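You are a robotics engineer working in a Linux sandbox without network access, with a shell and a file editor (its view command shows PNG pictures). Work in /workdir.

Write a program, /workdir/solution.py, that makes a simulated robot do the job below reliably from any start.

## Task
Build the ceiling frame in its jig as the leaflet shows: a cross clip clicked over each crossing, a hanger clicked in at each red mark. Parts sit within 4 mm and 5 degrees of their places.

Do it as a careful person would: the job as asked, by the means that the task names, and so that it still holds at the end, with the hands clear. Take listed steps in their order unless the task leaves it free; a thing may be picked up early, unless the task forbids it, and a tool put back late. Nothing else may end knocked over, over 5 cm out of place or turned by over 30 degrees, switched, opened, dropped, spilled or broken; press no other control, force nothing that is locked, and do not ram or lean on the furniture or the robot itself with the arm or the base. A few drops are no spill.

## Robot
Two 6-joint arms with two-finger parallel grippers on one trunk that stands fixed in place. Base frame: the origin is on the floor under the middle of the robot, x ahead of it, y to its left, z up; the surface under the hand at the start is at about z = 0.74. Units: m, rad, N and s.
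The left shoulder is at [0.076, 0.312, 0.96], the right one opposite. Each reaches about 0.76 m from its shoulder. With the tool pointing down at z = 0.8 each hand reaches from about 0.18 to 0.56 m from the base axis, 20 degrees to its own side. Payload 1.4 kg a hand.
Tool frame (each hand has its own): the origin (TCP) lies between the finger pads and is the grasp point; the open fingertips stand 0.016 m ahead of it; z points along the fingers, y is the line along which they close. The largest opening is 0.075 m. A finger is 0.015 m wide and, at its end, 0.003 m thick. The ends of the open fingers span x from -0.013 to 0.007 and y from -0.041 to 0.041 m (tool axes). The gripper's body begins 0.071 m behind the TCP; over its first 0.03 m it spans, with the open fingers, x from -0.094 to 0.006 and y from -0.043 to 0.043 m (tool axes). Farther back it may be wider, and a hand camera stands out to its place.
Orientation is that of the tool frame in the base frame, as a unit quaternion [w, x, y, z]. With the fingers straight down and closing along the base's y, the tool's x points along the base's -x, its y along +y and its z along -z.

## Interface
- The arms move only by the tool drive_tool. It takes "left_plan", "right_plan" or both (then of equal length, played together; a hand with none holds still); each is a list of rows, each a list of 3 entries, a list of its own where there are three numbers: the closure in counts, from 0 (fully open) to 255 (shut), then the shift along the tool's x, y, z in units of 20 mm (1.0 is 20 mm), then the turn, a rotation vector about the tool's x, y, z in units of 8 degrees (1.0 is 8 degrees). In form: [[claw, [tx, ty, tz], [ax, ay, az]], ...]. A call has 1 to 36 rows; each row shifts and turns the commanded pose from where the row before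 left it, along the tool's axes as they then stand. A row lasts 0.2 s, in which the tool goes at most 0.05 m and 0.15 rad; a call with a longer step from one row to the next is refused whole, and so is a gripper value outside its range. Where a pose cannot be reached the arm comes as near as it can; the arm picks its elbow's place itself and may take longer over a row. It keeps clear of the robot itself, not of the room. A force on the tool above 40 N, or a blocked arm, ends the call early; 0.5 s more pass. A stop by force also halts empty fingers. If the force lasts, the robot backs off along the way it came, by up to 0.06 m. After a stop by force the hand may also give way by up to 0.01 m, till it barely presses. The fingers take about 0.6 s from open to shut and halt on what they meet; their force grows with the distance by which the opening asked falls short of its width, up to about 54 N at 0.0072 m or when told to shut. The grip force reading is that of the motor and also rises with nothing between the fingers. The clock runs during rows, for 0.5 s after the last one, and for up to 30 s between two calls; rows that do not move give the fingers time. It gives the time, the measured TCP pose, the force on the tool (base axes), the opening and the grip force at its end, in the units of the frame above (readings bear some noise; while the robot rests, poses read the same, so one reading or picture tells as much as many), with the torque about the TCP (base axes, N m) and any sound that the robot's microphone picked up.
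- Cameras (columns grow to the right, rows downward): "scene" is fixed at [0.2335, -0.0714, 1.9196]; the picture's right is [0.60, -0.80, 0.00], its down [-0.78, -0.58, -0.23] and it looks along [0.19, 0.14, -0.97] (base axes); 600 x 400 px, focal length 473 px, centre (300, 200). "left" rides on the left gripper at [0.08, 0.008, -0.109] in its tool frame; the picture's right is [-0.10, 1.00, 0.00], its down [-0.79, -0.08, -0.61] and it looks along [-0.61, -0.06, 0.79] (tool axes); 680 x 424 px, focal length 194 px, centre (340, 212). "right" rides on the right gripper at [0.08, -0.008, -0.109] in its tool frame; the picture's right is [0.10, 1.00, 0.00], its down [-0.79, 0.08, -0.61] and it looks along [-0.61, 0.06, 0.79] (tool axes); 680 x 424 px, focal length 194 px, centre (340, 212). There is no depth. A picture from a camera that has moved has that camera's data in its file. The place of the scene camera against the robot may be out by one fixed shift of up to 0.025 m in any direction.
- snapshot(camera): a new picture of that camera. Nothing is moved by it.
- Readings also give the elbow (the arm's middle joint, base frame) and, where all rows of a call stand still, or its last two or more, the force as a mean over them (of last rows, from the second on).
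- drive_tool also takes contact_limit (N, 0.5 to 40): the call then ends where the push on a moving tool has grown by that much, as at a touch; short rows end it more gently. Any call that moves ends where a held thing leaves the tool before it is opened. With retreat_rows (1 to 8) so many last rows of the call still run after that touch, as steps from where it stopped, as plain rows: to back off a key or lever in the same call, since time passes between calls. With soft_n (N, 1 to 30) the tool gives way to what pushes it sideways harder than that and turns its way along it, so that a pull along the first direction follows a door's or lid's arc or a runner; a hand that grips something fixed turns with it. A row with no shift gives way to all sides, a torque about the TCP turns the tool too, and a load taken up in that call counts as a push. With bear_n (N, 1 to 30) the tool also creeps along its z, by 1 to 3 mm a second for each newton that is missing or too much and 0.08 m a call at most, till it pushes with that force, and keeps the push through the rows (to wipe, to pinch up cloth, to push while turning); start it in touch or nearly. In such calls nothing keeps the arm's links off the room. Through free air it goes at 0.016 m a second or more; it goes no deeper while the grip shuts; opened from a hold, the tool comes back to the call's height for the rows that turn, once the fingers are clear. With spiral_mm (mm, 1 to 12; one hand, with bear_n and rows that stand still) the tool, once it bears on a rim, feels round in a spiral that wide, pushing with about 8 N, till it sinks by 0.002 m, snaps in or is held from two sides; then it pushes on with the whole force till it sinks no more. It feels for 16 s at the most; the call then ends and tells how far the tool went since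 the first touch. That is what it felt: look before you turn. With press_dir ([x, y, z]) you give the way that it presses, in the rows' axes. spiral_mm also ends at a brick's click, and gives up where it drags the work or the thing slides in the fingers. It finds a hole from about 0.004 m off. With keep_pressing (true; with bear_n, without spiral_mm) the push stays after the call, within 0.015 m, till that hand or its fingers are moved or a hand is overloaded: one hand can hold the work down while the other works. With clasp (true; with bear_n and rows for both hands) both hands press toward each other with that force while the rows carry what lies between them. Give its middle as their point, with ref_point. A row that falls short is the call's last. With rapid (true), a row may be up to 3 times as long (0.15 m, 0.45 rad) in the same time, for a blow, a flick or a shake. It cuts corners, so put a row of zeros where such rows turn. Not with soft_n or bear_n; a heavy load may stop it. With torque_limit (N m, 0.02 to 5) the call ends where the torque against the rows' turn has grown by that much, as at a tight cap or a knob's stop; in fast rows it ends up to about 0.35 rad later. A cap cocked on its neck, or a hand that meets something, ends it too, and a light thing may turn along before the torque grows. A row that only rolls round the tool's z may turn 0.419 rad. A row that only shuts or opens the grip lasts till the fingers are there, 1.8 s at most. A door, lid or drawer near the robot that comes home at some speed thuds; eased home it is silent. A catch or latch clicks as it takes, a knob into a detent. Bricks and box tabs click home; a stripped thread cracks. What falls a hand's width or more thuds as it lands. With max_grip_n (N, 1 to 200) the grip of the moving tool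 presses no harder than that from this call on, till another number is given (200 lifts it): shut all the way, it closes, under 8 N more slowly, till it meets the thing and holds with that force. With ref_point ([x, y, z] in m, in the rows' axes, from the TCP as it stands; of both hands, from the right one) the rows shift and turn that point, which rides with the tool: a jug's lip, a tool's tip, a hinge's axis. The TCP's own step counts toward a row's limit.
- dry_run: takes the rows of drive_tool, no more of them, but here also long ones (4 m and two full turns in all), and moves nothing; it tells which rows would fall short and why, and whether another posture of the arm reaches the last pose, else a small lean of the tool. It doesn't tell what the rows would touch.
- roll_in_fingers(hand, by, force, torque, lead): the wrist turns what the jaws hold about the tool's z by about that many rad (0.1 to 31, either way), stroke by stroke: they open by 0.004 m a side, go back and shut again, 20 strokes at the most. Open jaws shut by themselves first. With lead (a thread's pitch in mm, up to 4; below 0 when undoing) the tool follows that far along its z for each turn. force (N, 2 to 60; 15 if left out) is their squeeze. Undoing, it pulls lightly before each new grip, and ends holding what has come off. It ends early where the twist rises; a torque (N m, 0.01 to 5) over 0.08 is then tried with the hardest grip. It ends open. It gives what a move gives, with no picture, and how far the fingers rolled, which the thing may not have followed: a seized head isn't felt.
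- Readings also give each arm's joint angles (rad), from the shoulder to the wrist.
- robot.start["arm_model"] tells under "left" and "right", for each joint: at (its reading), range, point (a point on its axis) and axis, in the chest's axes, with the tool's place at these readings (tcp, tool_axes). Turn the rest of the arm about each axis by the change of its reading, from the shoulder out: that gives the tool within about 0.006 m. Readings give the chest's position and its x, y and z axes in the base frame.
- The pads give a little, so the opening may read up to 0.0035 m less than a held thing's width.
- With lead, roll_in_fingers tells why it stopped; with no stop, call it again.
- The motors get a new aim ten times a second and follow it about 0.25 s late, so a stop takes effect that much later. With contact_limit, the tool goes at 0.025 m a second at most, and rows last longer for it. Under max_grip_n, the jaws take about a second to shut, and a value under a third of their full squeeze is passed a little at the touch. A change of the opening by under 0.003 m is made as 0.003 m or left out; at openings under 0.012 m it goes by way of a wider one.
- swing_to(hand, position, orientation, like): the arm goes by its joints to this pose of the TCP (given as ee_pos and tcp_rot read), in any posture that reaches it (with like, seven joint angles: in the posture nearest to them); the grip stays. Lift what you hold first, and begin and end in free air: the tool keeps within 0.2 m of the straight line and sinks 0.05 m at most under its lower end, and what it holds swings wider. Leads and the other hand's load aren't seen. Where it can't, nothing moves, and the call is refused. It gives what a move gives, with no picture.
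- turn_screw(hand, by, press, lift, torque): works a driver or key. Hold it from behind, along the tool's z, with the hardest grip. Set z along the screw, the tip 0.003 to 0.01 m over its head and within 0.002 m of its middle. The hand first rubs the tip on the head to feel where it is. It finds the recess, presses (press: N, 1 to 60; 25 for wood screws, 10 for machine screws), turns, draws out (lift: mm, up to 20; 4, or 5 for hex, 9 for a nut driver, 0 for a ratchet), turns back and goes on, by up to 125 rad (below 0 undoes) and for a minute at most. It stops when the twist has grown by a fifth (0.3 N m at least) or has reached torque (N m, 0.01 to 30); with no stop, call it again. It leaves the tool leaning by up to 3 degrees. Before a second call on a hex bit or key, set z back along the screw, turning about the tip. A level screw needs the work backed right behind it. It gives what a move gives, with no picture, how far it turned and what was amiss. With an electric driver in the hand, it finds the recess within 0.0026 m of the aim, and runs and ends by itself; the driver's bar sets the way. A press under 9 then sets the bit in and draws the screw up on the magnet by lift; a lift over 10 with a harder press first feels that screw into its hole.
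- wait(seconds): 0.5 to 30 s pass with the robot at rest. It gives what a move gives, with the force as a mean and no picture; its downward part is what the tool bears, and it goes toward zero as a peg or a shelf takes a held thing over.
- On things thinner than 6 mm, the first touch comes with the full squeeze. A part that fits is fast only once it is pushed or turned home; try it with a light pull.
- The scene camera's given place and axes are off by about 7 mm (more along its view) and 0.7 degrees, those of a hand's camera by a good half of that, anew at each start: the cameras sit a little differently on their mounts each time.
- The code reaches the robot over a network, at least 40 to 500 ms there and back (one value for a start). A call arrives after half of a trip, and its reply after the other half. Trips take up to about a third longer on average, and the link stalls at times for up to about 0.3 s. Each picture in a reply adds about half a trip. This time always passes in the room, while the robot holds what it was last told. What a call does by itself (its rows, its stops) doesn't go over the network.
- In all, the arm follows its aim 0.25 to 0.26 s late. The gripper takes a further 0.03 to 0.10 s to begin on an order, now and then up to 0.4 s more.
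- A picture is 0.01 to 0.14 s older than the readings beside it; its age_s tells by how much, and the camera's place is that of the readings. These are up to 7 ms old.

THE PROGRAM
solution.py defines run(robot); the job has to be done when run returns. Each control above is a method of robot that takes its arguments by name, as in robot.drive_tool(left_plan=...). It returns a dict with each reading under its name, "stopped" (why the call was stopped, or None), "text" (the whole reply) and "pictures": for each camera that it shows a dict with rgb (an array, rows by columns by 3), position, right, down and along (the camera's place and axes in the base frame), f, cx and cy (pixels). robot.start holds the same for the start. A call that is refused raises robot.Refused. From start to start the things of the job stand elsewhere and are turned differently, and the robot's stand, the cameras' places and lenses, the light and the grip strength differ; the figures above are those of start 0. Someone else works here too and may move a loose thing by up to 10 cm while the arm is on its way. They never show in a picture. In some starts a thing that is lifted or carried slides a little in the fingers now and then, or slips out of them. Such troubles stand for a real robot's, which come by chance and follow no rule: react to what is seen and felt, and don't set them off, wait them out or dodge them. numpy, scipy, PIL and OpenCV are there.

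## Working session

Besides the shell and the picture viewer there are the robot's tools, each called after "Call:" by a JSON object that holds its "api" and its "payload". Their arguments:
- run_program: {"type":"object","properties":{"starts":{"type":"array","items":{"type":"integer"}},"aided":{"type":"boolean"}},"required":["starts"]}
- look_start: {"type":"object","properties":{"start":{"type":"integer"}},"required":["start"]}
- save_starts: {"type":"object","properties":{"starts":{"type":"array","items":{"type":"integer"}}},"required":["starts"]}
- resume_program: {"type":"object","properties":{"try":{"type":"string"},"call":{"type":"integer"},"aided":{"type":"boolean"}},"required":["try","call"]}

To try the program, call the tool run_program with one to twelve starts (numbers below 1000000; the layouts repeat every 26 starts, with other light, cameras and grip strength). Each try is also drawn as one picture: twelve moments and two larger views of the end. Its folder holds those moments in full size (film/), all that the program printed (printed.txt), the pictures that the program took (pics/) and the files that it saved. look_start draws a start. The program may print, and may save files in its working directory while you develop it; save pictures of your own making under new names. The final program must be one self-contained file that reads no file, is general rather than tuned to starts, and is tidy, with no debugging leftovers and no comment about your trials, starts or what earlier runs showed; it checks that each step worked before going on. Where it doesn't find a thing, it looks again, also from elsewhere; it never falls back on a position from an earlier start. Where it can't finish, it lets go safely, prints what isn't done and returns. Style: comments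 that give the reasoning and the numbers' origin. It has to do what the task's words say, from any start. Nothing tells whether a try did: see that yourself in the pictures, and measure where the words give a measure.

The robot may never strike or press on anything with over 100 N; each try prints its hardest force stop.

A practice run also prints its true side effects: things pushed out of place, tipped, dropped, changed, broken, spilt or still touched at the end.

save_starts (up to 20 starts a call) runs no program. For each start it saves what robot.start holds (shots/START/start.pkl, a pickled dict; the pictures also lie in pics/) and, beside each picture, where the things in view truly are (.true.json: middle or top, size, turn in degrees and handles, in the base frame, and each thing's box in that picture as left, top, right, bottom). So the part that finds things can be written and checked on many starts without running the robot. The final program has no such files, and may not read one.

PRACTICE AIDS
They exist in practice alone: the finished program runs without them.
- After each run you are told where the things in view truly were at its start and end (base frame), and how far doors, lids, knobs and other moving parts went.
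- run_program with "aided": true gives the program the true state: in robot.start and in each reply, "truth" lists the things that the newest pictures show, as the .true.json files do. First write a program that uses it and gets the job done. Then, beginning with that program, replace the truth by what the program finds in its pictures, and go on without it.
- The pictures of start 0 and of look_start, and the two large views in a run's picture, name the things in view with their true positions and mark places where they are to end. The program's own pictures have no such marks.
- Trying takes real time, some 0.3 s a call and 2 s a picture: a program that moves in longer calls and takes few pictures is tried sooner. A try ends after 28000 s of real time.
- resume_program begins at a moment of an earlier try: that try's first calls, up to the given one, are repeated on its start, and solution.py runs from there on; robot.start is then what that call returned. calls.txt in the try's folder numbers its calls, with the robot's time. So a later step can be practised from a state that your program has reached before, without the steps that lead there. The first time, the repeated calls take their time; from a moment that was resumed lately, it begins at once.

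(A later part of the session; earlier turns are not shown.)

```bash
cd /workdir && sed -n 1,300p src/h_job.py
```

```text
# ---------------------------------------------------------------------------------------------
# The job
# ---------------------------------------------------------------------------------------------

# The rows of Job.pass_rim: share of the reach, depth under the rim (mm), shares of the dip and of
# the twist, push downward (N) and share of the push sideways.
SWEEP = np.array([
    (-1, -4, 1, 0, 0, 0), (-1, -1, 1, 0, 0, 0), (-1, 2, 1, 0, 1, 0), (-1, 3, 1, 0, 1.5, 0), (-1, 3, 1, 0, 1.5, 0),
    (-0.5, 3, 1, 0.5, 1.5, 0.3), (0, 3, 1, 1, 1.5, 0.6), (0.3, 3, 1, 0, 1.5, 1), (0.5, 3, 1, -1, 1.5, 1),
    (0.5, 4, 1, -1, 1.5, 1), (0.5, 4, 0.8, 0, 2, 1), (0.5, 4, 0.6, 1, 2, 1), (0.5, 5, 0.5, 1, 2, 1),
    (0.3, 5, 0.4, 0, 2, 1), (0.3, 5, 0.3, -1, 2, 1), (0.3, 5, 0.2, -1, 2, 0.8), (0, 6, 0.1, 0, 2, 0.6),
    (0, 6, 0, 0.7, 2, 0.3), (0, 6, 0, 0.7, 2, 0), (0, 6, 0, -0.4, 2, 0), (0, 6, 0, 0, 2, 0), (0, 6, 0, 0, 2, 0)])
# Where each hand looks from at first: azimuth from its shoulder (outward is positive), reach,
# height, lean and turn of the tool. The first views show the jig, the others the table around it.
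SURVEY = [(-40, 0.30, 0.93, 0, 0), (-40, 0.34, 0.90, 0, -60), (-45, 0.44, 0.90, 15, 25), (-20, 0.48, 0.92, 20, 0),
          (5, 0.47, 0.92, 14, 30), (-15, 0.45, 0.92, 0, 90), (5, 0.36, 0.92, 0, 90), (30, 0.40, 0.92, 0, 70),
          (40, 0.34, 0.92, 0, 20), (-15, 0.25, 0.93, 0, 85), (-5, 0.25, 0.95, 0, 0)]
FAR_VIEWS = [(-25, 0.58, 0.9, 40, 0), (-10, 0.58, 0.9, 40, 0), (10, 0.58, 0.9, 40, 0)]   # once the leaflet is known
STOCK = {LONGS: 2, SHORTS: 3, CLIPS: 6, HANGERS: 4}   # long ones first: a short one looks like half of one
THERE, GONE = 0.6, 0.45           # scores of a fit over which a part is there, and under which it is not
EMPTY = 4 * MM                    # fingers that are less open than this hold nothing


class Lost(Trouble):
    """A part is not where it was."""

    def __init__(self, part):
        super().__init__(f"a {part.kind.shape.name} is not where it was")
        self.part = part


def misfit(shape, T, seat):
    """How far the worst lower corner of a part is from its place in a seat: sideways, and in height."""
    corners = shape.lo * [(1, 1, 1), (-1, 1, 1), (1, -1, 1), (-1, -1, 1)]
    off = min((carry(T - seat @ turn, corners) for turn in TWINS), key=lambda d: norm(d).sum())
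    return norm(off[:, :2]).max(), np.abs(off[:, 2]).max()


class Job:
    def __init__(self, robot):
        self.link = Link(robot)
        self.arms = [Arm(self.link, hand) for hand in ("left", "right")]
        self.arm = self.arms[0]   # the arm at work; the other one is parked
        self.jig = self.leaflet = None
        self.surveys = 0
        self.parts = []
        self.held = None          # the part in the hand
        self.grasp = None         # the tool's pose in that part's frame
        self.grip = None          # the index of the kind's grasp that is most like it
        self.doubt_frame = False  # whether a part has failed to go in since the frame was inspected

    def bodies(self, *without):
        """All that the hands must keep clear of. The frame is fixed by the first sight of the
        jig, which may be out by 25 mm, so the trunk is placed by the shoulders."""
        left, right = (arm.true_foot for arm in self.arms)
        trunk = pose((left + right) / 2, about(2, math.atan2(*(left - right)[:2] * (-1, 1))))
        fixed = [(TRUNK, trunk), (JIG, self.jig), (LEAFLET, self.leaflet)]
        return [b for b in fixed if b[1] is not None] + [p.body for p in self.parts if p not in without]

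    # -- moving about --

    def use(self, arm):
        if arm is not self.arm:
            self.park()
        self.arm = arm

    def park(self):
        self.travel(pose((0.22, 0.5 * self.arm.side, 0.97), tool_axes(50 * self.arm.side)))

    def travel(self, goal, run_up=False):
        """Takes the hand, with what it holds, to a tool pose."""
        arm = self.arm
        load = None if self.held is None else carry(inv(self.grasp), self.held.kind.shape.points[::4])
        if norm(gap(goal, arm.tool)[:3]) > 0.1:
            arm.trim = np.eye(4)
        path = find_route(arm, arm.backward(goal), self.bodies(self.held), load)
        if path is None:
            raise Trouble("no free way for the hand")
        arm.follow(path, run_up=run_up)

    # -- seeing --

    def calibrate_camera(self):
        """The fingers' outline tells how the camera sits on its hand."""
        arm = self.arm
        pic = Picture(self.link.snapshot(arm.hand), np.eye(4), arm.mount, arm.opening)
        doubt = levered(spread((2.5, 2.5, 4.5), 0.25, arm.mount[:3, :3]), -arm.mount[:3, 3])
        match = locate(pic, Fingers(arm.opening), np.eye(4), doubt, tries=4000)
        log("camera", arm.hand, round(match.score, 2), np.round((inv(match.pose) @ arm.mount)[:3, 3] / MM, 1))  #DEV
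        if match.score > 0.75:
            arm.mount = inv(match.pose) @ arm.mount
        return match.score > 0.75

    def observe(self):
        """A picture. If it shows enough of the jig, that corrects its pose and the arm's model."""
        arm = self.arm
        pic = arm.look()
        if self.held is not None:
            self.held.pose = pic.tool @ inv(self.grasp)
        if arm.sightings:
            match = locate(pic, JIG, self.jig, pic.doubt(self.jig), [p.body for p in self.parts],
                           1000 if len(arm.sightings) > 3 else 6000)
        else:
            match = find_jig(pic)
        if match.score > (0.65 if arm.sightings else 0.7) and match.seen > 0.06 and match.odd < 8:
            if self.jig is None:
                self.jig = pose((*match.pose[:2, 3], TABLE), about(2, rotvec(match.pose[:3, :3])[2]))
            pic.tool_doubt = levered(match.covariance, pic.tool[:3, 3] - match.pose[:3, 3])
            pic.tool = self.jig @ inv(match.pose) @ pic.tool
            arm.learn(pic.tool, pic.tool_doubt)
            pic.sighted = True
        return pic

    def sight_held(self, pic, mm, degrees):
        """Fits the held part. The pads fix it across them; along them it may be out by so many mm
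        and degrees, or by much more if it has slid."""
        part = self.held
        if self.arm.opening < EMPTY:
            raise Lost(part)

        def fit(expected, mm, degrees):
            askew = (0.7 if part.kind.firm[self.grip] else 4) + degrees / 10
            doubt = spread((mm, 0.5 + mm / 20, mm), (askew, degrees, askew), pic.tool[:3, :3])
            doubt = levered(doubt, expected[:3, 3] - carry(pic.tool, PAD[None])[0]) + spread(0.1, 0.05)
            return locate(pic, part.kind.shape, expected, doubt, self.bodies(part), 1000 + 500 * round(mm))

        match, slid = (fit(pic.tool @ inv(self.grasp), *doubt) for doubt in ((mm, degrees), (10, 10)))
        if best_of([match, slid], (0, 0.015)) is slid:
            match = fit(slid.pose, 4, 5)
        if match.score > 0.55:
            self.grasp = inv(match.pose) @ pic.tool
        part.pose = pic.tool @ inv(self.grasp)
        return match.score > 0.55

    def sight_part(self, pic, part, mm, degrees, anchor=False, lengthwise=0):
        """Fits a part that lies near its known pose. False if it shows to be gone, None if the
        picture doesn't tell. With anchor, the part's being level on the table corrects the hand's pose."""
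        tilt, height = (0.3, 0.7) if part.level else (2, 1.5)
        doubt = pic.doubt(part.pose) + spread((mm, mm, height), (tilt, tilt, degrees))
        doubt += spread((lengthwise, 0, 0), 0, part.pose[:3, :3])
        match = locate(pic, part.kind.shape, part.pose, doubt, self.bodies(part), 300 + 200 * round(mm + lengthwise))
        if match.score < THERE or match.seen < 0.1:
            return False if match.score < GONE and match.seen > 0.2 else None
        part.lay(match.pose)
        if anchor:
            fix = part.pose @ inv(match.pose)
            self.arm.trim, pic.tool = fix @ self.arm.trim, fix @ pic.tool
        return True

    def look_at(self, point, count):
        """Pictures of a spot from 0.25 m, each from another side."""
        R = tool_axes(RNG.uniform(-180, 180, 400), RNG.uniform(0, 40, 400))
        views = pose(point, R) @ pose((-0.035, 0, -0.14))
        costs = [hold_costs(arm, views, 0.12, 0, self.bodies()) + 0.3 * (arm is not self.arm) for arm in self.arms]
        k = int(np.argmin([np.sort(cost)[10] for cost in costs]))
        self.use(self.arms[k])
        self.arm.set_opening(0.075)
        pictures, cost = [], costs[k]
        while len(pictures) < count and np.isfinite(cost).any():
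            view = views[cost.argmin()]
            self.travel(view)
            pictures.append(self.observe())
            cost += 2 * np.exp(-(norm(gap(views, view)[:, 3:]) / 0.7) ** 2)
        return pictures

    def tour(self, arm, again):
        """One hand's pictures of its half of the table."""
        self.use(arm)
        arm.set_opening(0.075)
        calibrated, taken = bool(arm.sightings) or self.calibrate_camera(), []
        for view in SURVEY + FAR_VIEWS * (self.leaflet is not None):
            azimuth, reach, height, pitch, turn = view + RNG.uniform(-1, 1, 5) * (10, 0.02, 0.01, 0, 20) * again
            p = arm.true_foot + about(2, azimuth * arm.side * DEG)[:, 0] * reach
            T = pose((p[0], p[1], height), tool_axes((azimuth + turn) * arm.side, pitch))
            q = arm.backward(T[None])
            if within_limits(q, 0).all() and hand_room(arm, q, arm.opening, self.bodies())[0] > 0.01:
                self.travel(T)
                calibrated = calibrated or self.calibrate_camera()
                taken.append((arm.read_joints, self.observe()))
        for joints, pic in taken:
            if not pic.sighted:   # by now the arm's model is better than when this was taken
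                pic.tool, pic.tool_doubt = arm.predict(joints)[0], arm.doubt(joints)
        return [pic for joints, pic in taken]

    def survey(self):
        """Looks the table over with both hands, drops the loose parts that are no longer where
        they were, and adds those that are missing. Each survey looks from other places."""
        again, self.surveys = self.surveys > 0, self.surveys + 1
        pictures = [pic for arm in self.arms[::-1] for pic in self.tour(arm, again)]
        if not all(arm.sightings for arm in self.arms):
            raise Trouble("the jig was not found")
        self.leaflet = find_leaflet(pictures, self.jig)
        for part in [part for part in self.parts if part.seat is None]:
            if verify(pictures, *part.body, self.bodies(part), not part.level).score < THERE:
                self.parts.remove(part)
        # Parts are laid out on the table, and clips upright; only later may they have fallen.
        table, frame = (self.jig @ pose((0.155, 0, 0)), (0.325, 0.8)), (self.jig, (0.18, 0.25))
        for area, tipping in [(table, False)] + again * [(frame, True)]:
            for kind, count in STOCK.items():
                count -= sum(part.kind is kind for part in self.parts)
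                rests = kind.rests[:1] if kind is CLIPS and not again else kind.rests
                found = count and search(pictures, kind.shape, rests, count, area, self.bodies(), tipping,
                                         least=0.72 if tipping else THERE)
                self.parts += [Part(kind, T) for T in found or ()]
        mark(self, "surveyed")  #DEV

    def find_again(self, part):
        """Searches for a part that was moved or has fallen: close by first, and then farther off."""
        self.parts.remove(part)
        spot, pictures = np.r_[part.middle[:2], TABLE], []
        for radius, offsets in ((0.05, [(0, 0)]), (0.13, []), (0.2, [(0, 0.13), (0, -0.13), (0.08, 0), (-0.08, 0)])):
            for offset in offsets:
                pictures += self.look_at(spot + (*offset, 0.02), 1 if pictures else 3)
            found = search(pictures, part.kind.shape, part.kind.rests, 1, (pose(spot), (radius, radius)),
                           self.bodies(), tipping=True, least=0.74 if radius < 0.1 else 0.66)
            if found:
                if part.seat is not None and max(misfit(part.kind.shape, found[0], part.seat)) > 6 * MM:
                    part.seat = None
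                part.lay(found[0])
                self.parts.append(part)
                mark(self, "found again")  #DEV
                return

    # -- handling --

    def best_opening(self, tool, width):
        """The opening that leaves most room between a part and its neighbours."""
        openings = np.minimum(width + np.array([24, 20, 16, 12, 8]) * MM, 0.075)
        q = np.tile(self.arm.backward(backed(tool, 3 * MM)), (len(openings), 1))
        return openings[np.argmax(np.round(hand_room(self.arm, q, openings, self.bodies()) / MM))]

    def check_around(self, part):
        """Looks at a part from close by, and at the loose parts around it. A channel that someone
        has moved along its length looks much the same, so it is searched for that way."""
        pic = self.observe()
        if not self.sight_part(pic, part, 5, 4, anchor=True, lengthwise=0 if part.kind.snaps else 25):
            raise Lost(part)
        for other in self.parts:
            near = other.kind.shape.distance(carry(inv(other.pose), pic.tool[None, :3, 3]))[0] < 0.13
            if near and other is not part and other.seat is None and self.sight_part(pic, other, 2, 2) is False:
                raise Lost(other)

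    def pick(self, part, grip):
        arm, kind = self.arm, part.kind
        grasp, width, depth = kind.grasps[grip], kind.widths[grip], kind.depths[grip]
        arm.set_opening(self.best_opening(part.pose @ grasp, width))
        self.travel(backed(part.pose @ grasp, depth + 25 * MM), run_up=True)
        self.check_around(part)
        if np.isinf(hold_costs(arm, (part.pose @ grasp)[None], width, depth, self.bodies(part), 0.4)).all():
            raise Trouble("no room for the planned grip")
        arm.settle(backed(part.pose @ grasp, depth + 3 * MM), 1.5 * MM)
        if not self.sight_part(self.observe(), part, 1.5, 1.5, anchor=True):
            raise Lost(part)
        if norm(gap(backed(part.pose @ grasp, depth + 3 * MM), arm.tool)[:2]) > 1.5 * MM:
            arm.settle(backed(part.pose @ grasp, depth + 3 * MM), 1.5 * MM)
        arrived = arm.arrive(part.pose @ grasp) < 5 * MM
        if arrived:
            arm.set_opening(0)
        if not arrived or not width - 10 * MM < arm.opening < width + 4 * MM:
            log("   opening", arm.opening, width, arrived)  #DEV
            arm.set_opening(self.best_opening(arm.tool, width))
            arm.line(backed(arm.tool, depth + 15 * MM))
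            raise Trouble(f"the fingers did not close on a {kind.shape.name}")
        self.held, self.grasp = part, kind.squared(inv(part.pose) @ arm.tool, arm.opening)
        self.grip = kind.unlike(self.grasp).argmin()
        self.link.snapped = False
        arm.line(raised(arm.tool, LIFT))
        self.sight_held(self.observe(), 2, 3)

    def release(self):
        arm, part = self.arm, self.held
        part.pose = arm.tool @ inv(self.grasp)
        opening, self.held = self.best_opening(arm.tool, arm.opening), None
        arm.set_opening(opening)
        arm.line(backed(arm.tool, part.kind.depths[self.grip] + 20 * MM))

    def work(self, place, moves, forces):
        """Takes the held part through poses near a place (nudges in that place's axes), one in each
        row, and pushes it with these forces."""
        arm = self.arm
        aims = arm.bearing(place @ nudge(np.eye(4), moves) @ self.grasp, inv(self.grasp)[:3, 3], forces)
        arm.play(np.r_[arm.paced(aims[:1], 0.008 + 0.0005 * norm(forces[0])), aims[1:]])

    def press(self, place, force):
        self.work(place, np.zeros((1, 6)), [-force * UP])

    def put_down(self, place):
        arm, part, grasp = self.arm, self.held, self.grasp
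        self.travel(raised(place @ grasp, 20 * MM), run_up=True)
        self.sight_held(self.observe(), 3, 4)
        if not within_limits(arm.backward(place @ self.grasp), 0) or (place @ (grasp - self.grasp))[2, 3] > 5 * MM:
            raise Trouble(f"a {part.kind.shape.name} has slid in the fingers")
        arm.settle(raised(place @ self.grasp, 8 * MM), 2 * MM, 1)
        self.press(place, 1.5)
        self.press(arm.tool @ inv(self.grasp), 0)
        self.release()
        part.lay(Ground(self.bodies(part)).drop(part.kind.shape, place[None])[0])
        if self.sight_part(self.observe(), part, 3, 3) is False:
```

```bash
cd /workdir && sed -n 300,570p src/h_job.py
```

```text
        if self.sight_part(self.observe(), part, 3, 3) is False:
            raise Lost(part)

    def rake(self, part):
        """Draws a part nearer under the shut fingertips."""
        plan = plan_rake(self.arms, part, self.bodies(part))
        if plan is None:
            raise Trouble(f"a {part.kind.shape.name} is out of reach")
        arm, tool, pull = plan
        log("rake", part.kind.shape.name, arm.hand, part.middle, lean(tool) / DEG, pull)  #DEV
        self.use(arm)
        arm.set_opening(0.075)
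        self.travel(backed(raised(tool, 25 * MM), 30 * MM), run_up=True)
        before = part.middle
        self.check_around(part)
        tool = pose(part.middle - before) @ tool
        arm.set_opening(0)
        arm.settle(raised(tool, 12 * MM), 2 * MM)
        shares = np.r_[0, 0, np.linspace(0, 1, math.ceil(norm(pull) / 0.006)), 1]
        aims = arm.bearing(pose(np.outer(shares, pull)) @ tool, FINGERTIP, -2.5 * UP + pull / norm(pull))
        arm.play(np.r_[arm.paced(aims[:1], 0.006), aims])
        arm.line(backed(raised(pose(pull) @ tool, 40 * MM), 10 * MM), 0.012)
        part.pose = pose(pull) @ part.pose
        self.find_again(part)

    # -- fitting --

    def seat_now(self, pic, seat):
        """A clip's or hanger's seat as the channels under it lie: they have some play in the jig."""
        shift = np.zeros(3)
        for part in self.parts if self.held.kind.snaps else ():
            if part.seat is not None and not part.kind.snaps and abs((inv(part.seat) @ seat)[1, 3]) < 0.02:
                if self.sight_part(pic, part, 1, 0.4) is False or max(misfit(*part.body, part.seat)) > 5 * MM:
                    part.pose = part.seat
                moved = (part.pose @ inv(part.seat) @ seat - seat)[:3, 3] * (1, 1, 0)
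                across = part.seat[:3, 1]
                shift += across * (moved @ across) if self.held.kind is CLIPS else moved
        return pose(np.clip(shift, -3 * MM, 3 * MM)) @ seat

    def line_up(self, seat, height):
        """Brings the held part over its seat by sight. Gives the seat as it was last seen."""
        arm, part = self.arm, self.held
        for k in range(4):
            pic = self.observe()
            if not self.sight_held(pic, *((1.5, 2) if k else (5, 5))) and k:
                raise Trouble(f"the held {part.kind.shape.name} can't be made out")
            now = self.seat_now(pic, seat)
            side, high = misfit(*part.body, raised(now, height))
            log(f"  aim {np.round(gap(part.pose, raised(now, height)) / np.repeat([MM, DEG], 3), 1)} worst {side / MM:.1f} {high / MM:.1f} seat {np.round(gap(now, seat)[:2] / MM, 1)}")  #DEV
            q = arm.backward((now @ self.grasp)[None])
            if not within_limits(q, 0.2).all() or hand_room(arm, q, arm.opening, self.bodies(part))[0] < -2 * MM:
                raise Trouble(f"a {part.kind.shape.name} has slid in the fingers")
            if side < 2 * MM and high < 4 * MM or k == 3:
                return now
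            arm.settle(raised(now, height) @ self.grasp, 1.5 * MM)

    def pass_rim(self, seat, rim, corner):
        """Works the part past a place where it has less play than the hand's aim is good for.

        It comes down off-centre with one edge dipped, so that this edge is sure to be inside,
        and is pushed over until the edge meets the wall and the rest drops in. Twisting to and
        fro breaks the friction meanwhile, and finds the one degree in which it fits."""
        size = (self.held.kind.shape.hi - self.held.kind.shape.lo)[:2]
        lead = np.array([(1, 1), (-1, -1), (1, -1), (-1, 1)][corner % 4]) * (rim.reach > 0)
        tilt = (lead * rim.dip / size)[::-1] * (-1, 1)
        over, depth, tilted, twisted, down, pushed = SWEEP.T
        moves = np.c_[np.outer(over, lead * rim.reach), np.maximum(rim.height - depth * MM, 0),
                      np.outer(tilted, tilt), twisted * rim.twist]
        self.work(seat, moves, np.outer(down, -UP) + np.outer(pushed * rim.push, seat[:3, :2] @ lead))
        status(self, seat, f"rim {rim.height / MM:.0f}")  #DEV
        return (self.arm.tool @ inv(self.grasp) - seat)[2, 3] < rim.height - 2.5 * MM

    def push_home(self, seat):
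        """Presses the part down, and if it snaps in, harder and harder until that is heard."""
        snaps = self.held.kind.snaps
        for force in (10, 15, 20, 25, 30, 34) if snaps else ():
            if not self.link.snapped:
                self.press(seat, force)
                status(self, seat, f"F {force}")  #DEV
        self.press(seat, 0.5)
        return self.link.snapped or not snaps

    def work_in(self, seat, attempt):
        """From over its seat, takes the part past its rims and home. Resting on the last rim, it
        would be twisted out of the fingers by the push, so it is first seen to be down."""
        *upper, last = self.held.kind.rims
        if not all(self.pass_rim(seat, rim, attempt) for rim in upper):
            return False
        for corner in range(attempt, attempt + 2):
            self.pass_rim(seat, last, corner)
            self.press(seat, 3)
            status(self, seat, "light")  #DEV
            self.sight_held(self.observe(), 1.5, 3)
            side, high = misfit(*self.held.body, seat)
            log("   seen", np.round(gap(self.held.pose, seat) / np.repeat([MM, DEG], 3), 1), round(side / MM, 1), round(high / MM, 1))  #DEV
            if (self.link.snapped or side < 5 * MM and high < 7 * MM) and self.push_home(seat):
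                return True
            if side > 8 * MM or high > last.height + 5 * MM:
                return False
        return False

    def withdraw(self, seat, height):
        """Lifts the part out again with a wiggle: wedged, it would lift the channel from its slots."""
        heights = np.arange((self.arm.tool @ inv(self.grasp) - seat)[2, 3], height, 2 * MM)
        if len(heights) > 1:
            wiggle = np.outer(np.sin(np.arange(len(heights)) * math.pi / 2), (0.7 * MM, 0, 0, 0, 0, 1.5 * DEG))
            self.work(seat, wiggle + np.outer(heights, np.eye(6)[2]), np.zeros((len(heights), 3)))
        self.arm.line(raised(seat, height) @ self.grasp, run_up=True)

    def insert(self, seat):
        kind = self.held.kind
        height = kind.rims[0].height + 8 * MM
        self.travel(raised(seat @ self.grasp, height + 4 * MM), run_up=True)
        for attempt in range(4):
            now = self.line_up(seat, height)
            mark(self, "aimed")  #DEV
            if self.work_in(now, attempt):
                return self.leave_in(seat)
            self.withdraw(now, height)
        self.doubt_frame = True
        raise Trouble(f"a {kind.shape.name} does not go in")

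    def leave_in(self, seat):
        """Lets go of the part in its seat. A snap proves that it is home; a channel is looked at."""
        part = self.held
        part.seat, part.level = seat, True
        self.release()
        part.pose = seat
        if not part.kind.snaps:
            if self.sight_part(self.observe(), part, 2, 1) is False:
                raise Lost(part)
            log("   inspect", np.round(np.array(misfit(*part.body, seat)) / MM, 1))  #DEV
            if max(misfit(*part.body, seat)) > 5 * MM:
                part.seat, part.level = None, False

    # -- the whole job --

    def open_steps(self):
        """The leaflet's steps that are not finished: the kind and the empty seats of each."""
        filled = [part.seat[:3, 3] for part in self.parts if part.seat is not None]
        steps = [(kind, [S for S in self.jig @ np.array(seats) if all(norm(S[:3, 3] - p) > MM for p in filled)])
                 for kind, seats in STEPS]
        return [step for step in steps if step[1]]

    def fetch(self, kind, seats):
        """Picks up the part of this kind that is easiest to get into one of the seats, or, if no
        grasp reaches any, draws one nearer."""
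        loose = [part for part in self.parts if part.kind is kind and part.seat is None]
        if not loose:
            return self.survey()
        # What lies on the jig goes first, as it may be in the way of the others.
        on_jig = [part for part in loose if (np.abs(carry(inv(self.jig), part.middle[None])) < JIG.hi)[0, :2].all()]
        plan = Plan(self.arms, self.jig, kind, seats, self.bodies())
        choice = on_jig and plan.choose(on_jig, self.bodies) or plan.choose(loose, self.bodies)
        if choice is None:
            part = min(loose, key=lambda p: p.tried.min() + min(norm(p.middle - a.foot) for a in self.arms))
            part.tried += 0.1
            return self.rake(part)
        part, side, grip = choice
        part.tried[side] += 0.6 * np.exp(-kind.unlike(kind.grasps[grip]) ** 2)
        self.use(self.arms[side])
        log("picking", kind.shape.name, self.arm.hand, part.middle.round(3).tolist(), f"lean {lean(part.pose @ kind.grasps[grip]) / DEG:.0f}", (carry(kind.grasps[grip], PAD[None])[0] / MM).round(), round(kind.widths[grip] / MM))  #DEV
        self.pick(part, grip)
        log("picked", self.arm.opening, np.round(gap(self.grasp, kind.grasps[grip]) / np.repeat([MM, DEG], 3), 1))  #DEV

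    def deliver(self, may_seat):
        """Takes the held part to a seat, or to a place from which it is nearer to one."""
        kind, steps = self.held.kind, self.open_steps()
        seats = next(seats for other, seats in steps if other is kind)
        plan = Plan(self.arms, self.jig, kind, seats, self.bodies(self.held))
        found = plan.destination(self.arm, self.grasp, self.grip, may_seat and steps[0][0] is kind)
        if found is None:
            raise Trouble(f"no place for the held {kind.shape.name}")
        place, final = found
        log("to", "seat" if final else "stopover", ((inv(self.jig) @ place)[:3, 3] / MM).round(), f"up {place[2, 2]:.1f} lean {lean(place @ self.grasp) / DEG:.0f}")  #DEV
        return self.insert(place) if final else self.put_down(place)

    def recover(self, trouble):
        """Gets the hand clear after a trouble, and looks for what is lost."""
        arm, part, lost = self.arm, self.held, getattr(trouble, "part", None)
        if part is not None:
            arm.set_opening(0)    # if the part is gone, this gives the fingers time to show it
            T = arm.tool @ inv(self.grasp)
            if self.link.snapped:
                self.leave_in(min(self.open_steps()[0][1], key=lambda seat: norm((T - seat)[:3, 3])))
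            elif arm.opening < EMPTY:
                part.pose, self.held, lost = T, None, part
        if arm.tool[2, 3] < TABLE + 0.12:
            arm.line(raised(arm.tool, 40 * MM))
        if lost is not None:
            self.find_again(lost)

    def inspect(self):
        """Looks at the frame from three sides. A channel that is out of its slots counts as loose
        again, unless a clip holds it, and a part that is gone is searched for."""
        self.doubt_frame = False
        pictures = self.look_at(self.jig[:3, 3] + 0.07 * UP, 3)
        seated = [part for part in self.parts if part.seat is not None]
        clips = np.array([part.seat[:3, 3] for part in seated if part.kind is CLIPS]).reshape(-1, 3)
        for part in seated:
            match = verify(pictures, part.kind.shape, part.seat, self.bodies(part), tipping=True)
            log("   final", part.kind.shape.name, round(match.score, 2), np.round(np.array(misfit(part.kind.shape, match.pose, part.seat)) / MM, 1))  #DEV
            if not part.kind.snaps and (np.abs(carry(inv(part.seat), clips)[:, 1]) < 0.01).any():
                continue
            if 0 < match.score < GONE:
                self.find_again(part)
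            elif not part.kind.snaps and match.score > THERE and max(misfit(part.kind.shape, match.pose, part.seat)) > 5 * MM:
                part.seat, part.level, part.pose = None, False, match.pose

    def step(self, idle, troubled):
        """Does the next thing; idle steps have passed since a part last went in. True when all is done."""
        if self.held is not None:
            self.deliver(may_seat=not troubled)
        elif self.doubt_frame:
            self.inspect()
        # Parts that are not known of may be in the way, and may be why nothing goes forward.
        elif self.surveys < 3 and len(self.parts) < sum(STOCK.values()) or idle > 6 * (self.surveys + 1):
            self.survey()
        elif self.open_steps():
            self.fetch(*self.open_steps()[0])
        else:
            self.inspect()
            return not self.open_steps()
        return False

    def build(self):
        """Goes on step by step until the frame is built, or until there is no more hope of it."""
        trouble, idle, most = None, 0, 0
        while idle < 40 and self.surveys < 8:
            last, trouble = trouble, None
            try:
                if last is not None:
                    self.recover(last)
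                if self.step(idle, last is not None):
                    return
                mark(self, "stepped")  #DEV
            except (Trouble, ValueError) as caught:   # ValueError: a fit or a plan had nothing to go on
                log(__import__("traceback").format_exc()) if isinstance(caught, ValueError) else 0  #DEV
                print("Trouble:", caught)
                trouble = caught
            seated = sum(part.seat is not None for part in self.parts)
            idle, most = (0, seated) if seated > most else (idle + 1, most)

    def finish(self):
        """Sets down what the hand may still hold, takes it clear, and tells how things stand."""
        for _ in range(4):
            try:
                if self.held is not None:
                    self.deliver(may_seat=False)
                self.park()
                break
            except (Trouble, ValueError) as caught:
                print("Trouble:", caught)
        if self.jig is None:
            return print("Not done: the jig was not found.")
        for kind, seats in self.open_steps():
            print(f"Not done: {len(seats)} x {kind.shape.name} missing in the frame.")
        if not self.open_steps():
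            print("The frame is built.")


def run(robot):
    job = Job(robot)
    job.build()
    job.finish()
```

```bash
cd /workdir && cat src/c_vision.py src/e_room.py
```

```text
# ---------------------------------------------------------------------------------------------
# Vision: a known shape is laid over the edges in a picture.
# ---------------------------------------------------------------------------------------------

class Picture:
    """A hand camera's picture, with the best known pose of the camera and the tool."""
    BINS = 12                     # edge directions that are told apart
    GRADES = 1500                 # colours are kept as small integers, to save memory

    def __init__(self, shot, tool, mount, opening, doubt=None):
        rgb, self.f = shot["rgb"], shot["f"]
        self.rgb = rgb  #DEV
        self.centre = np.array([shot["cx"], shot["cy"]]) - 0.5
        self.size = np.array(rgb.shape[1::-1])
        self.tool, self.mount, self.opening, self.tool_doubt = tool, mount, opening, doubt
        self.sighted = False      # whether the jig has confirmed that pose
        # Logarithms make an edge equally strong in light and in shade.
        g = np.log(rgb.astype(np.float32) + 20)
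        colour = cv2.GaussianBlur(np.dstack([
            g.mean(2), 2 * (g[..., 0] - g[..., 2]), 2 * g[..., 1] - g[..., 0] - g[..., 2]]), (0, 0), 0.7)
        self.colour = np.rint(colour * self.GRADES).astype(np.int16)
        self.edge_distance = self.measure_edges(colour)
        self.glare = cv2.erode(cv2.medianBlur(rgb.min(2), 3), np.ones((3, 3))) > 240
        outline = carry(inv(mount), BODY_OUTLINE)
        outline = np.rint(self.centre + self.f * outline[:, :2] / outline[:, 2:]).astype(np.int32)
        self.body = cv2.fillPoly(np.zeros(rgb.shape[:2], np.uint8), [outline], 1) > 0

    @property
    def camera(self):
        return self.tool @ self.mount

    def doubt(self, T):
        """How uncertain this view of a thing at T is."""
        return levered(self.tool_doubt, T[:3, 3] - self.tool[:3, 3])

    def measure_edges(self, colour):
        """For each direction, every pixel's distance (in quarters) from the nearest edge that runs that way."""
        gx, gy = (cv2.Sobel(colour, cv2.CV_32F, i, 1 - i, scale=1 / 8) for i in (1, 0))
        xx, yy, xy = (gx * gx).sum(2), (gy * gy).sum(2), (gx * gy).sum(2)
        angle = 0.5 * np.arctan2(2 * xy, xx - yy)
        strength = np.sqrt((xx + yy + np.hypot(xx - yy, 2 * xy)) / 2)
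        # Most pixels lie on plain surfaces, so a low percentile tells the camera's grain.
        faint = max(0.025, 3 * float(np.percentile(strength, 30)))
        dx, dy = ((1000 * strength * f(angle)).astype(np.int16) for f in (np.cos, np.sin))
        edge = cv2.Canny(dx, dy, 1000 * faint, 1500 * faint, L2gradient=True) > 0
        maps = []
        for k in range(self.BINS):
            fits = edge & (np.abs(np.sin(angle - k * math.pi / self.BINS)) < math.sin(15 * DEG))
            distance = cv2.distanceTransform((~fits).astype(np.uint8), cv2.DIST_L2, 3)
            maps.append((4 * np.minimum(distance, 63.75)).astype(np.uint8))
        return np.array(maps)

    def project(self, P):
        """Pixels of world points, and whether they are in the frame and beside the gripper's body."""
        Q = carry(inv(self.camera), P)
        uv = self.centre + self.f * Q[..., :2] / np.maximum(Q[..., 2:], 1e-3)
        inside = (Q[..., 2] > 0.02) & (uv > 4).all(-1) & (uv < self.size - 5).all(-1)
        return uv, inside & ~self.lookup(self.body, uv)

    def lookup(self, mask, uv):
        u, v = np.moveaxis(np.clip(np.rint(uv), 0, self.size - 1).astype(int), -1, 0)
        return mask[v, u]

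    def behind_fingers(self, P):
        eye, P = self.mount[:3, 3], carry(inv(self.tool), P)
        hidden = np.zeros(len(P), bool)
        for side in (1, -1):
            flip, pad = np.array([1, side, 1]), np.array([0, self.opening / 2, 0])
            start, ray = eye * flip - pad, (P - eye) * flip
            for planes in FINGER_PLANES:
                rate = ray @ planes[:, :3].T + 1e-12
                t = -(planes[:, :3] @ start + planes[:, 3]) / rate
                enter = np.where(rate < 0, t, 0).max(1)
                hidden |= enter < np.minimum(np.where(rate > 0, t, 1).min(1), 1)
        return hidden

    def shows(self, P, bodies):
        """Which world points are in view; bodies are (shape, pose) pairs that may hide them."""
        seen = self.project(P)[1]
        seen[seen] = ~self.behind_fingers(P[seen])
        for shape, T in bodies:
            back = inv(T)
            seen[seen] = ~shape.hides((back @ self.camera)[:3, 3], carry(back, P[seen]))
        return seen

    def rate(self, P, D, poses, tolerance):
        """Quick match (0 to 1) of edge points P with directions D, for a whole stack of poses."""
        out, worth = [], (1 / (1 + (np.arange(256) / (4 * tolerance)) ** 2) ** 2).astype(np.float32)
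        for chunk in np.array_split((inv(self.camera) @ poses).astype(np.float32), 1 + len(poses) // 2000):
            x, y, z = np.moveaxis(chunk[:, :3, :3] @ P.T.astype(np.float32) + chunk[:, :3, 3:], 1, 0)
            a, b, c = np.moveaxis(chunk[:, :3, :3] @ D.T.astype(np.float32), 1, 0)
            z = np.maximum(z, 1e-3)
            u, v = (np.rint(self.f * w / z + o).astype(np.int32) for w, o in zip((x, y), self.centre))
            k = np.rint(np.arctan2(x * c - a * z, b * z - y * c) * (self.BINS / math.pi)).astype(np.int32)
            inside = (u >= 0) & (v >= 0) & (u < self.size[0]) & (v < self.size[1])
            d = self.edge_distance[k % self.BINS, v * inside, u * inside]
            out.append(np.where(inside, worth[d], 0.2).mean(1))
        return np.concatenate(out)

    def offsets(self, P, D, window):
        """For world edge points: how many pixels beside each the picture has an edge, how far that
        can be trusted, how well it matches, and how the offset changes as the point moves."""
        R = self.camera[:3, :3]
        Q, D = carry(inv(self.camera), P), D @ R
        ray = Q[:, :2] / Q[:, 2:]
        along = D[:, :2] - ray * D[:, 2:]
        along /= norm(along)[:, None] + 1e-12
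        normal = along[:, ::-1] * (-1, 1)
        slope = np.c_[normal, -(normal * ray).sum(1)] * (self.f / Q[:, 2:]) @ R.T
        reach = max(3, round(2.5 * window))
        steps = np.arange(-reach - 1, reach + 1.1, 0.5)
        line = (self.centre + self.f * ray)[:, None] + steps[:, None] * normal[:, None]
        colour = sum(cv2.remap(self.colour, (line + o * along[:, None]).astype(np.float32), None,
                               cv2.INTER_LINEAR, borderMode=cv2.BORDER_REPLICATE) for o in (-1.2, 0, 1.2))
        g = norm(np.subtract(colour[:, 2:], colour[:, :-2], dtype=np.float32)) / (3 * self.GRADES)
        before, here, after = g[:, :-2], g[:, 1:-1], g[:, 2:]
        peak = (here >= before) & (here > after)
        place = steps[2:-2] + peak * 0.25 * (before - after) / np.minimum(before - 2 * here + after, -1e-9)
        weight = peak * here ** 2 / (here ** 2 + 0.04 ** 2) * np.exp(-0.5 * (place / window) ** 2)
        total = weight.sum(1)
        # Where bare metal shines white, no edge can show: it gets the benefit of the doubt.
        quality = np.maximum(weight.max(1), 0.6 * self.lookup(self.glare, self.centre + self.f * ray))
        return (weight * place).sum(1) / (total + 1e-9), total / (total + 0.15), quality, slope


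class Match:
    """A fitted pose. score: how well edges and colour match (0 to 1); seen: share of the edges
    that are in view; extent: how much outline that is; odd: distance from the expected pose in
    standard deviations."""

    def __init__(self, T, score=0.0, seen=0.0, extent=0.0, odd=0.0, covariance=None):
        self.pose, self.score, self.seen, self.extent = T, score, seen, extent
        self.odd, self.covariance = odd, covariance


def visible_edges(pic, shape, T, others):
    """Points, directions and weights of the edges in view, and each point's share of its spot in
    the picture: a face seen edge-on lays all its edges on one line, and that counts only once."""
    if isinstance(shape, Fingers):
        return shape.points, shape.directions, shape.weights, shape.weights
    P = carry(T, shape.points)
    seen = pic.shows(P, [(shape, T), *others])
    uv = pic.project(P[seen])[0]
    crowd = cKDTree(uv).query_ball_point(uv, 2, return_length=True)
    return shape.points[seen], shape.directions[seen], shape.weights[seen], 1 / crowd


def colour_factor(pic, shape, T, others):
    """1 if most of the shape's spots have its colour, down to 0.55 if none has."""
    P = carry(T, shape.spots) if shape.colour else np.zeros((0, 3))
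    uv = pic.project(P[pic.shows(P, others)])[0]
    if len(uv) < 3:
        return 1.0
    layer, no, yes = shape.colour
    has = np.clip((pic.lookup(pic.colour, uv)[:, layer] / pic.GRADES - no) / (yes - no), 0, 1)
    return 0.55 + 0.45 * min(1, np.maximum(has, 0.5 * pic.lookup(pic.glare, uv)).mean() / 0.6)


def refine(pic, shape, T, expected, doubt, others, windows=(2.5, 1.5, 1.0)):
    """Gauss-Newton fit of a pose to the edges near it; doubt is the spread() about expected."""
    prior = np.linalg.inv(doubt)
    for window in windows:
        P, D, weight, share = visible_edges(pic, shape, T, others)
        if len(P) < 20:
            return Match(T)
        for _ in range(3):
            arm = P @ T[:3, :3].T
            offset, trust, quality, slope = pic.offsets(arm + T[:3, 3], D @ T[:3, :3].T, window)
            trust *= np.sqrt(weight * share)
            J = np.c_[slope, np.cross(arm, slope)]
            H = J.T @ (J * trust[:, None]) + prior
            T = nudge(T, np.linalg.solve(H, J.T @ (trust * offset) + prior @ gap(expected, T)))
    off = gap(T, expected)
    score = np.average(quality, weights=weight * share) * colour_factor(pic, shape, T, others)
    return Match(T, score, len(P) / len(shape.points), weight @ share, math.sqrt(off @ prior @ off), np.linalg.inv(H))


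def best_of(matches, penalties):
    """Chance scores about 0.4. What a match has beyond that counts by the outline that it rests on."""
    most = max(m.extent for m in matches) + 1e-9
    return matches[np.argmax([(m.score - 0.4) * math.sqrt(m.extent / most) - p for m, p in zip(matches, penalties)])]


def draw(weights, count):
    """Indices, in random order, each about as often as its weight says."""
    marks = (np.arange(count) + RNG.random()) / count * weights.sum()
    return RNG.permutation(np.searchsorted(np.cumsum(weights), marks))


def locate(pic, shape, expected, doubt, others=(), tries=1500, keep=4):
    """Finds a shape near its expected pose. Thin parts have many parallel edges, and a fit locks
    on the wrong one as readily as on the right one, so it starts from the best of many guesses."""
    P, D, weight, share = visible_edges(pic, shape, expected, others)
    if len(P) < 20:
        return Match(expected)
    some = draw(weight * share, min(150, len(P)))
    scale = np.linalg.cholesky(doubt).T
    guesses = RNG.normal(size=(tries, 6)) * 1.3
    for tolerance, scatter in ((5, 0.4), (3, 0.15), (2, 0)):
        rating = pic.rate(P[some], D[some], nudge(expected, guesses @ scale), tolerance)
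        guesses = guesses[np.argsort(0.002 * norm(guesses) ** 2 - rating)]
        if scatter:
            guesses = np.repeat(guesses[:tries // 25], 15, 0)
            guesses += RNG.normal(size=guesses.shape) * scatter
    starts, outlines = [expected], [pic.project(carry(expected, P[some]))[0]]
    for T in nudge(expected, guesses[:200] @ scale):
        outline = pic.project(carry(T, P[some]))[0]
        if len(starts) <= keep and norm(np.array(outlines) - outline).mean(1).min() > 2:
            starts.append(T)
            outlines.append(outline)
    matches = [refine(pic, shape, T, expected, doubt, others) for T in starts]
    return best_of(matches, [0.002 * m.odd ** 2 for m in matches])


def distinct(poses, rating, count, apart, turned):
    """The best-rated poses that differ from each other by a distance or by an angle."""
    chosen = []
    for T in poses[np.argsort(-rating)[:60 * count]]:
        if all(norm(T[:3, 3] - S[:3, 3]) > apart or np.trace(T[:3, :3].T @ S[:3, :3]) < 1 + 2 * math.cos(turned)
               for S in chosen):
            chosen.append(T)
            if len(chosen) == count:
                break
    return chosen


def grid(xs, ys, yaws, z=TABLE):
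    x, y, yaw = (a.ravel() for a in np.meshgrid(xs, ys, yaws))
    return pose(np.c_[x, y, np.full_like(x, z)], about(2, yaw))


def find_jig(pic):
    """The jig, seen by an arm whose readings may still be out by 10 mm and 6 degrees."""
    places = grid(np.arange(0.26, 0.58, 0.008), np.arange(-0.2, 0.28, 0.008), np.arange(-18, 19, 3) * DEG)
    tops = np.nonzero(JIG.points[:, 2] > 20 * MM)[0]
    some = RNG.permutation(tops)[:120]
    rating = pic.rate(JIG.points[some], JIG.directions[some], places, 5)
    matches = []
    for T in distinct(places, rating, 8, 0.02, 5 * DEG):
        # The error of tilt turns the jig about the point of the table that the camera looks at.
        for _ in range(2):
            match = locate(pic, JIG, T, spread(6, 2), keep=2)
            T = match.pose
        matches.append(match)
    return max(matches, key=lambda m: m.score * min(1, m.seen / 0.3))


# ---------------------------------------------------------------------------------------------
# Keeping clear: the hand is a cloud of balls, everything else is boxes.
# ---------------------------------------------------------------------------------------------

def finger_balls():
    """(x, y, z, radius) in mm, row by row up the finger; higher balls include a margin."""
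    balls = []
    for z, back, front, radius in ((14.3, -2, 1, 1.5), (11, -6, 5, 1.5), (7, -10.5, 5, 1.5), (2, -14, 5, 1.8),
                                   (-4, -18, 4.5, 2.3), (-10, -22, 4, 3), (-17, -25, 3, 4),
                                   (-26, -30, 2, 6), (-38, -40, 0, 9), (-55, -65, -3, 14)):
        count = 1 + math.ceil((front - back) / max(6, 1.8 * radius))
        balls += [(x, radius, z, radius) for x in np.linspace(back, front, count)]
    return np.array(balls)


FINGER_BALLS = finger_balls()
BODY_BALLS = np.array([*[(x, y, -90, 23) for x in (-12, -44, -76) for y in (-38, 0, 38)],
                       (-44, 0, -125, 40), (-44, 0, -166, 42),                    # motors
                       (75, -8, -129, 27), (75, 8, -129, 27),                     # camera
                       (45, 0, -128, 24), (10, 0, -130, 24)]) * MM                # its bracket
HAND_RADII = np.r_[np.tile(FINGER_BALLS[:, 3], 2) * MM, BODY_BALLS[:, 3]]


def room(P, radii, bodies, floor=TABLE):
    """For each row of balls, the least distance from the bodies and the floor (up to 40 mm)."""
    free = np.minimum(P[..., 2] - floor - radii, 0.04)
    radii = np.broadcast_to(radii, free.shape)
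    for shape, T in bodies:
        Q = carry(inv(T), P)
        near = np.maximum(shape.lo - Q, Q - shape.hi).max(-1) < radii + 0.04
        if near.any():
            free[near] = np.minimum(free[near], shape.distance(Q[near]) - radii[near])
    return free.min(-1)


def hand_balls(tools, opening):
    """Centres of the hand's balls at a row of tool poses; opening may differ by row."""
    fingers = on_fingers(FINGER_BALLS[:, :3], 0)
    fingers = fingers + np.multiply.outer(np.ones(len(tools)) * opening / 2, np.sign(fingers) * (0, 1, 0))
    return np.concatenate([carry(tools, fingers), carry(tools, BODY_BALLS[:, :3])], 1)


def hand_room(arm, q, opening, bodies, floor=TABLE):
    """Clearance of hand, wrist and forearm at joint angles q (n x 6), with the other arm parked."""
    bodies = [*bodies, (PARKED_ARM, pose((0.17, -0.42 * arm.side, 1.13)))]
    _, joints, axes = chain(q)
    links = [joints[:, 3] + s * (joints[:, 2] - joints[:, 3]) for s in (0, 0.2, 0.4)]
    links.append(joints[:, 4] - 0.065 * axes[:, 4])     # the wrist's motor stands out
    balls = np.concatenate([hand_balls(arm.forward(q), opening), np.stack(links, 1) + arm.true_foot], 1)
    return room(balls, np.r_[HAND_RADII, [0.045] * 4], bodies, floor)


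def find_route(arm, goal, bodies, load=None):
    """A path of joint angles to the goal angles that keeps 20 mm clear, except near its ends.

    load holds the points of a carried part, in the tool frame. The lowest route is preferred,
    so that a part that slips has not far to fall."""
    def clearance(q):
        floor = TABLE + 0.02      # so that it also passes over parts that someone has moved
        free = hand_room(arm, q, arm.opening, bodies, floor)
        return free if load is None else np.minimum(free, room(carry(arm.forward(q), load), 0, bodies, floor))

    def lifted(q, height):
        T = arm.forward(q)
        above = arm.backward(raised(T, height))
        if within_limits(above, 0.5):
            return above
        return q - np.eye(6)[1] * height / max(0.3, norm(T[:2, 3] - arm.foot[:2]))

    start = arm.joints
    ends = clearance(np.array([start, goal])) - 2 * MM
    heights = sorted(((a, b) for a in (0, 0.03, 0.06, 0.1, 0.15) for b in (0, 0.03, 0.06, 0.1, 0.15)), key=sum)
    options = [[lifted(start, a), lifted(goal, b)] for a, b in heights]
    for k in range(150):
        via = lifted((start + goal) / 2, 0.12) + RNG.normal(size=6) * (0.1 + k / 300)
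        options.append([lifted(start, RNG.uniform(0, 0.15)), via, lifted(goal, RNG.uniform(0, 0.15))])
    for margin, vias in [(margin, vias) for margin in (0.02, 0.008) for vias in options]:
        corners = np.array([start, *vias, goal])
        path = finely(corners)
        way = np.r_[0, np.cumsum(norm(np.diff(arm.forward(path)[:, :3, 3], axis=0)))]
        need = np.minimum(ends[0] + 5 * margin * way, ends[1] + 5 * margin * (way[-1] - way))
        need = np.minimum(need, margin)
        if within_limits(corners[1:-1], -0.5).all() and all(
                (clearance(path[::k]) >= need[::k]).all() for k in (5, 1)):
            return path
    return None
```

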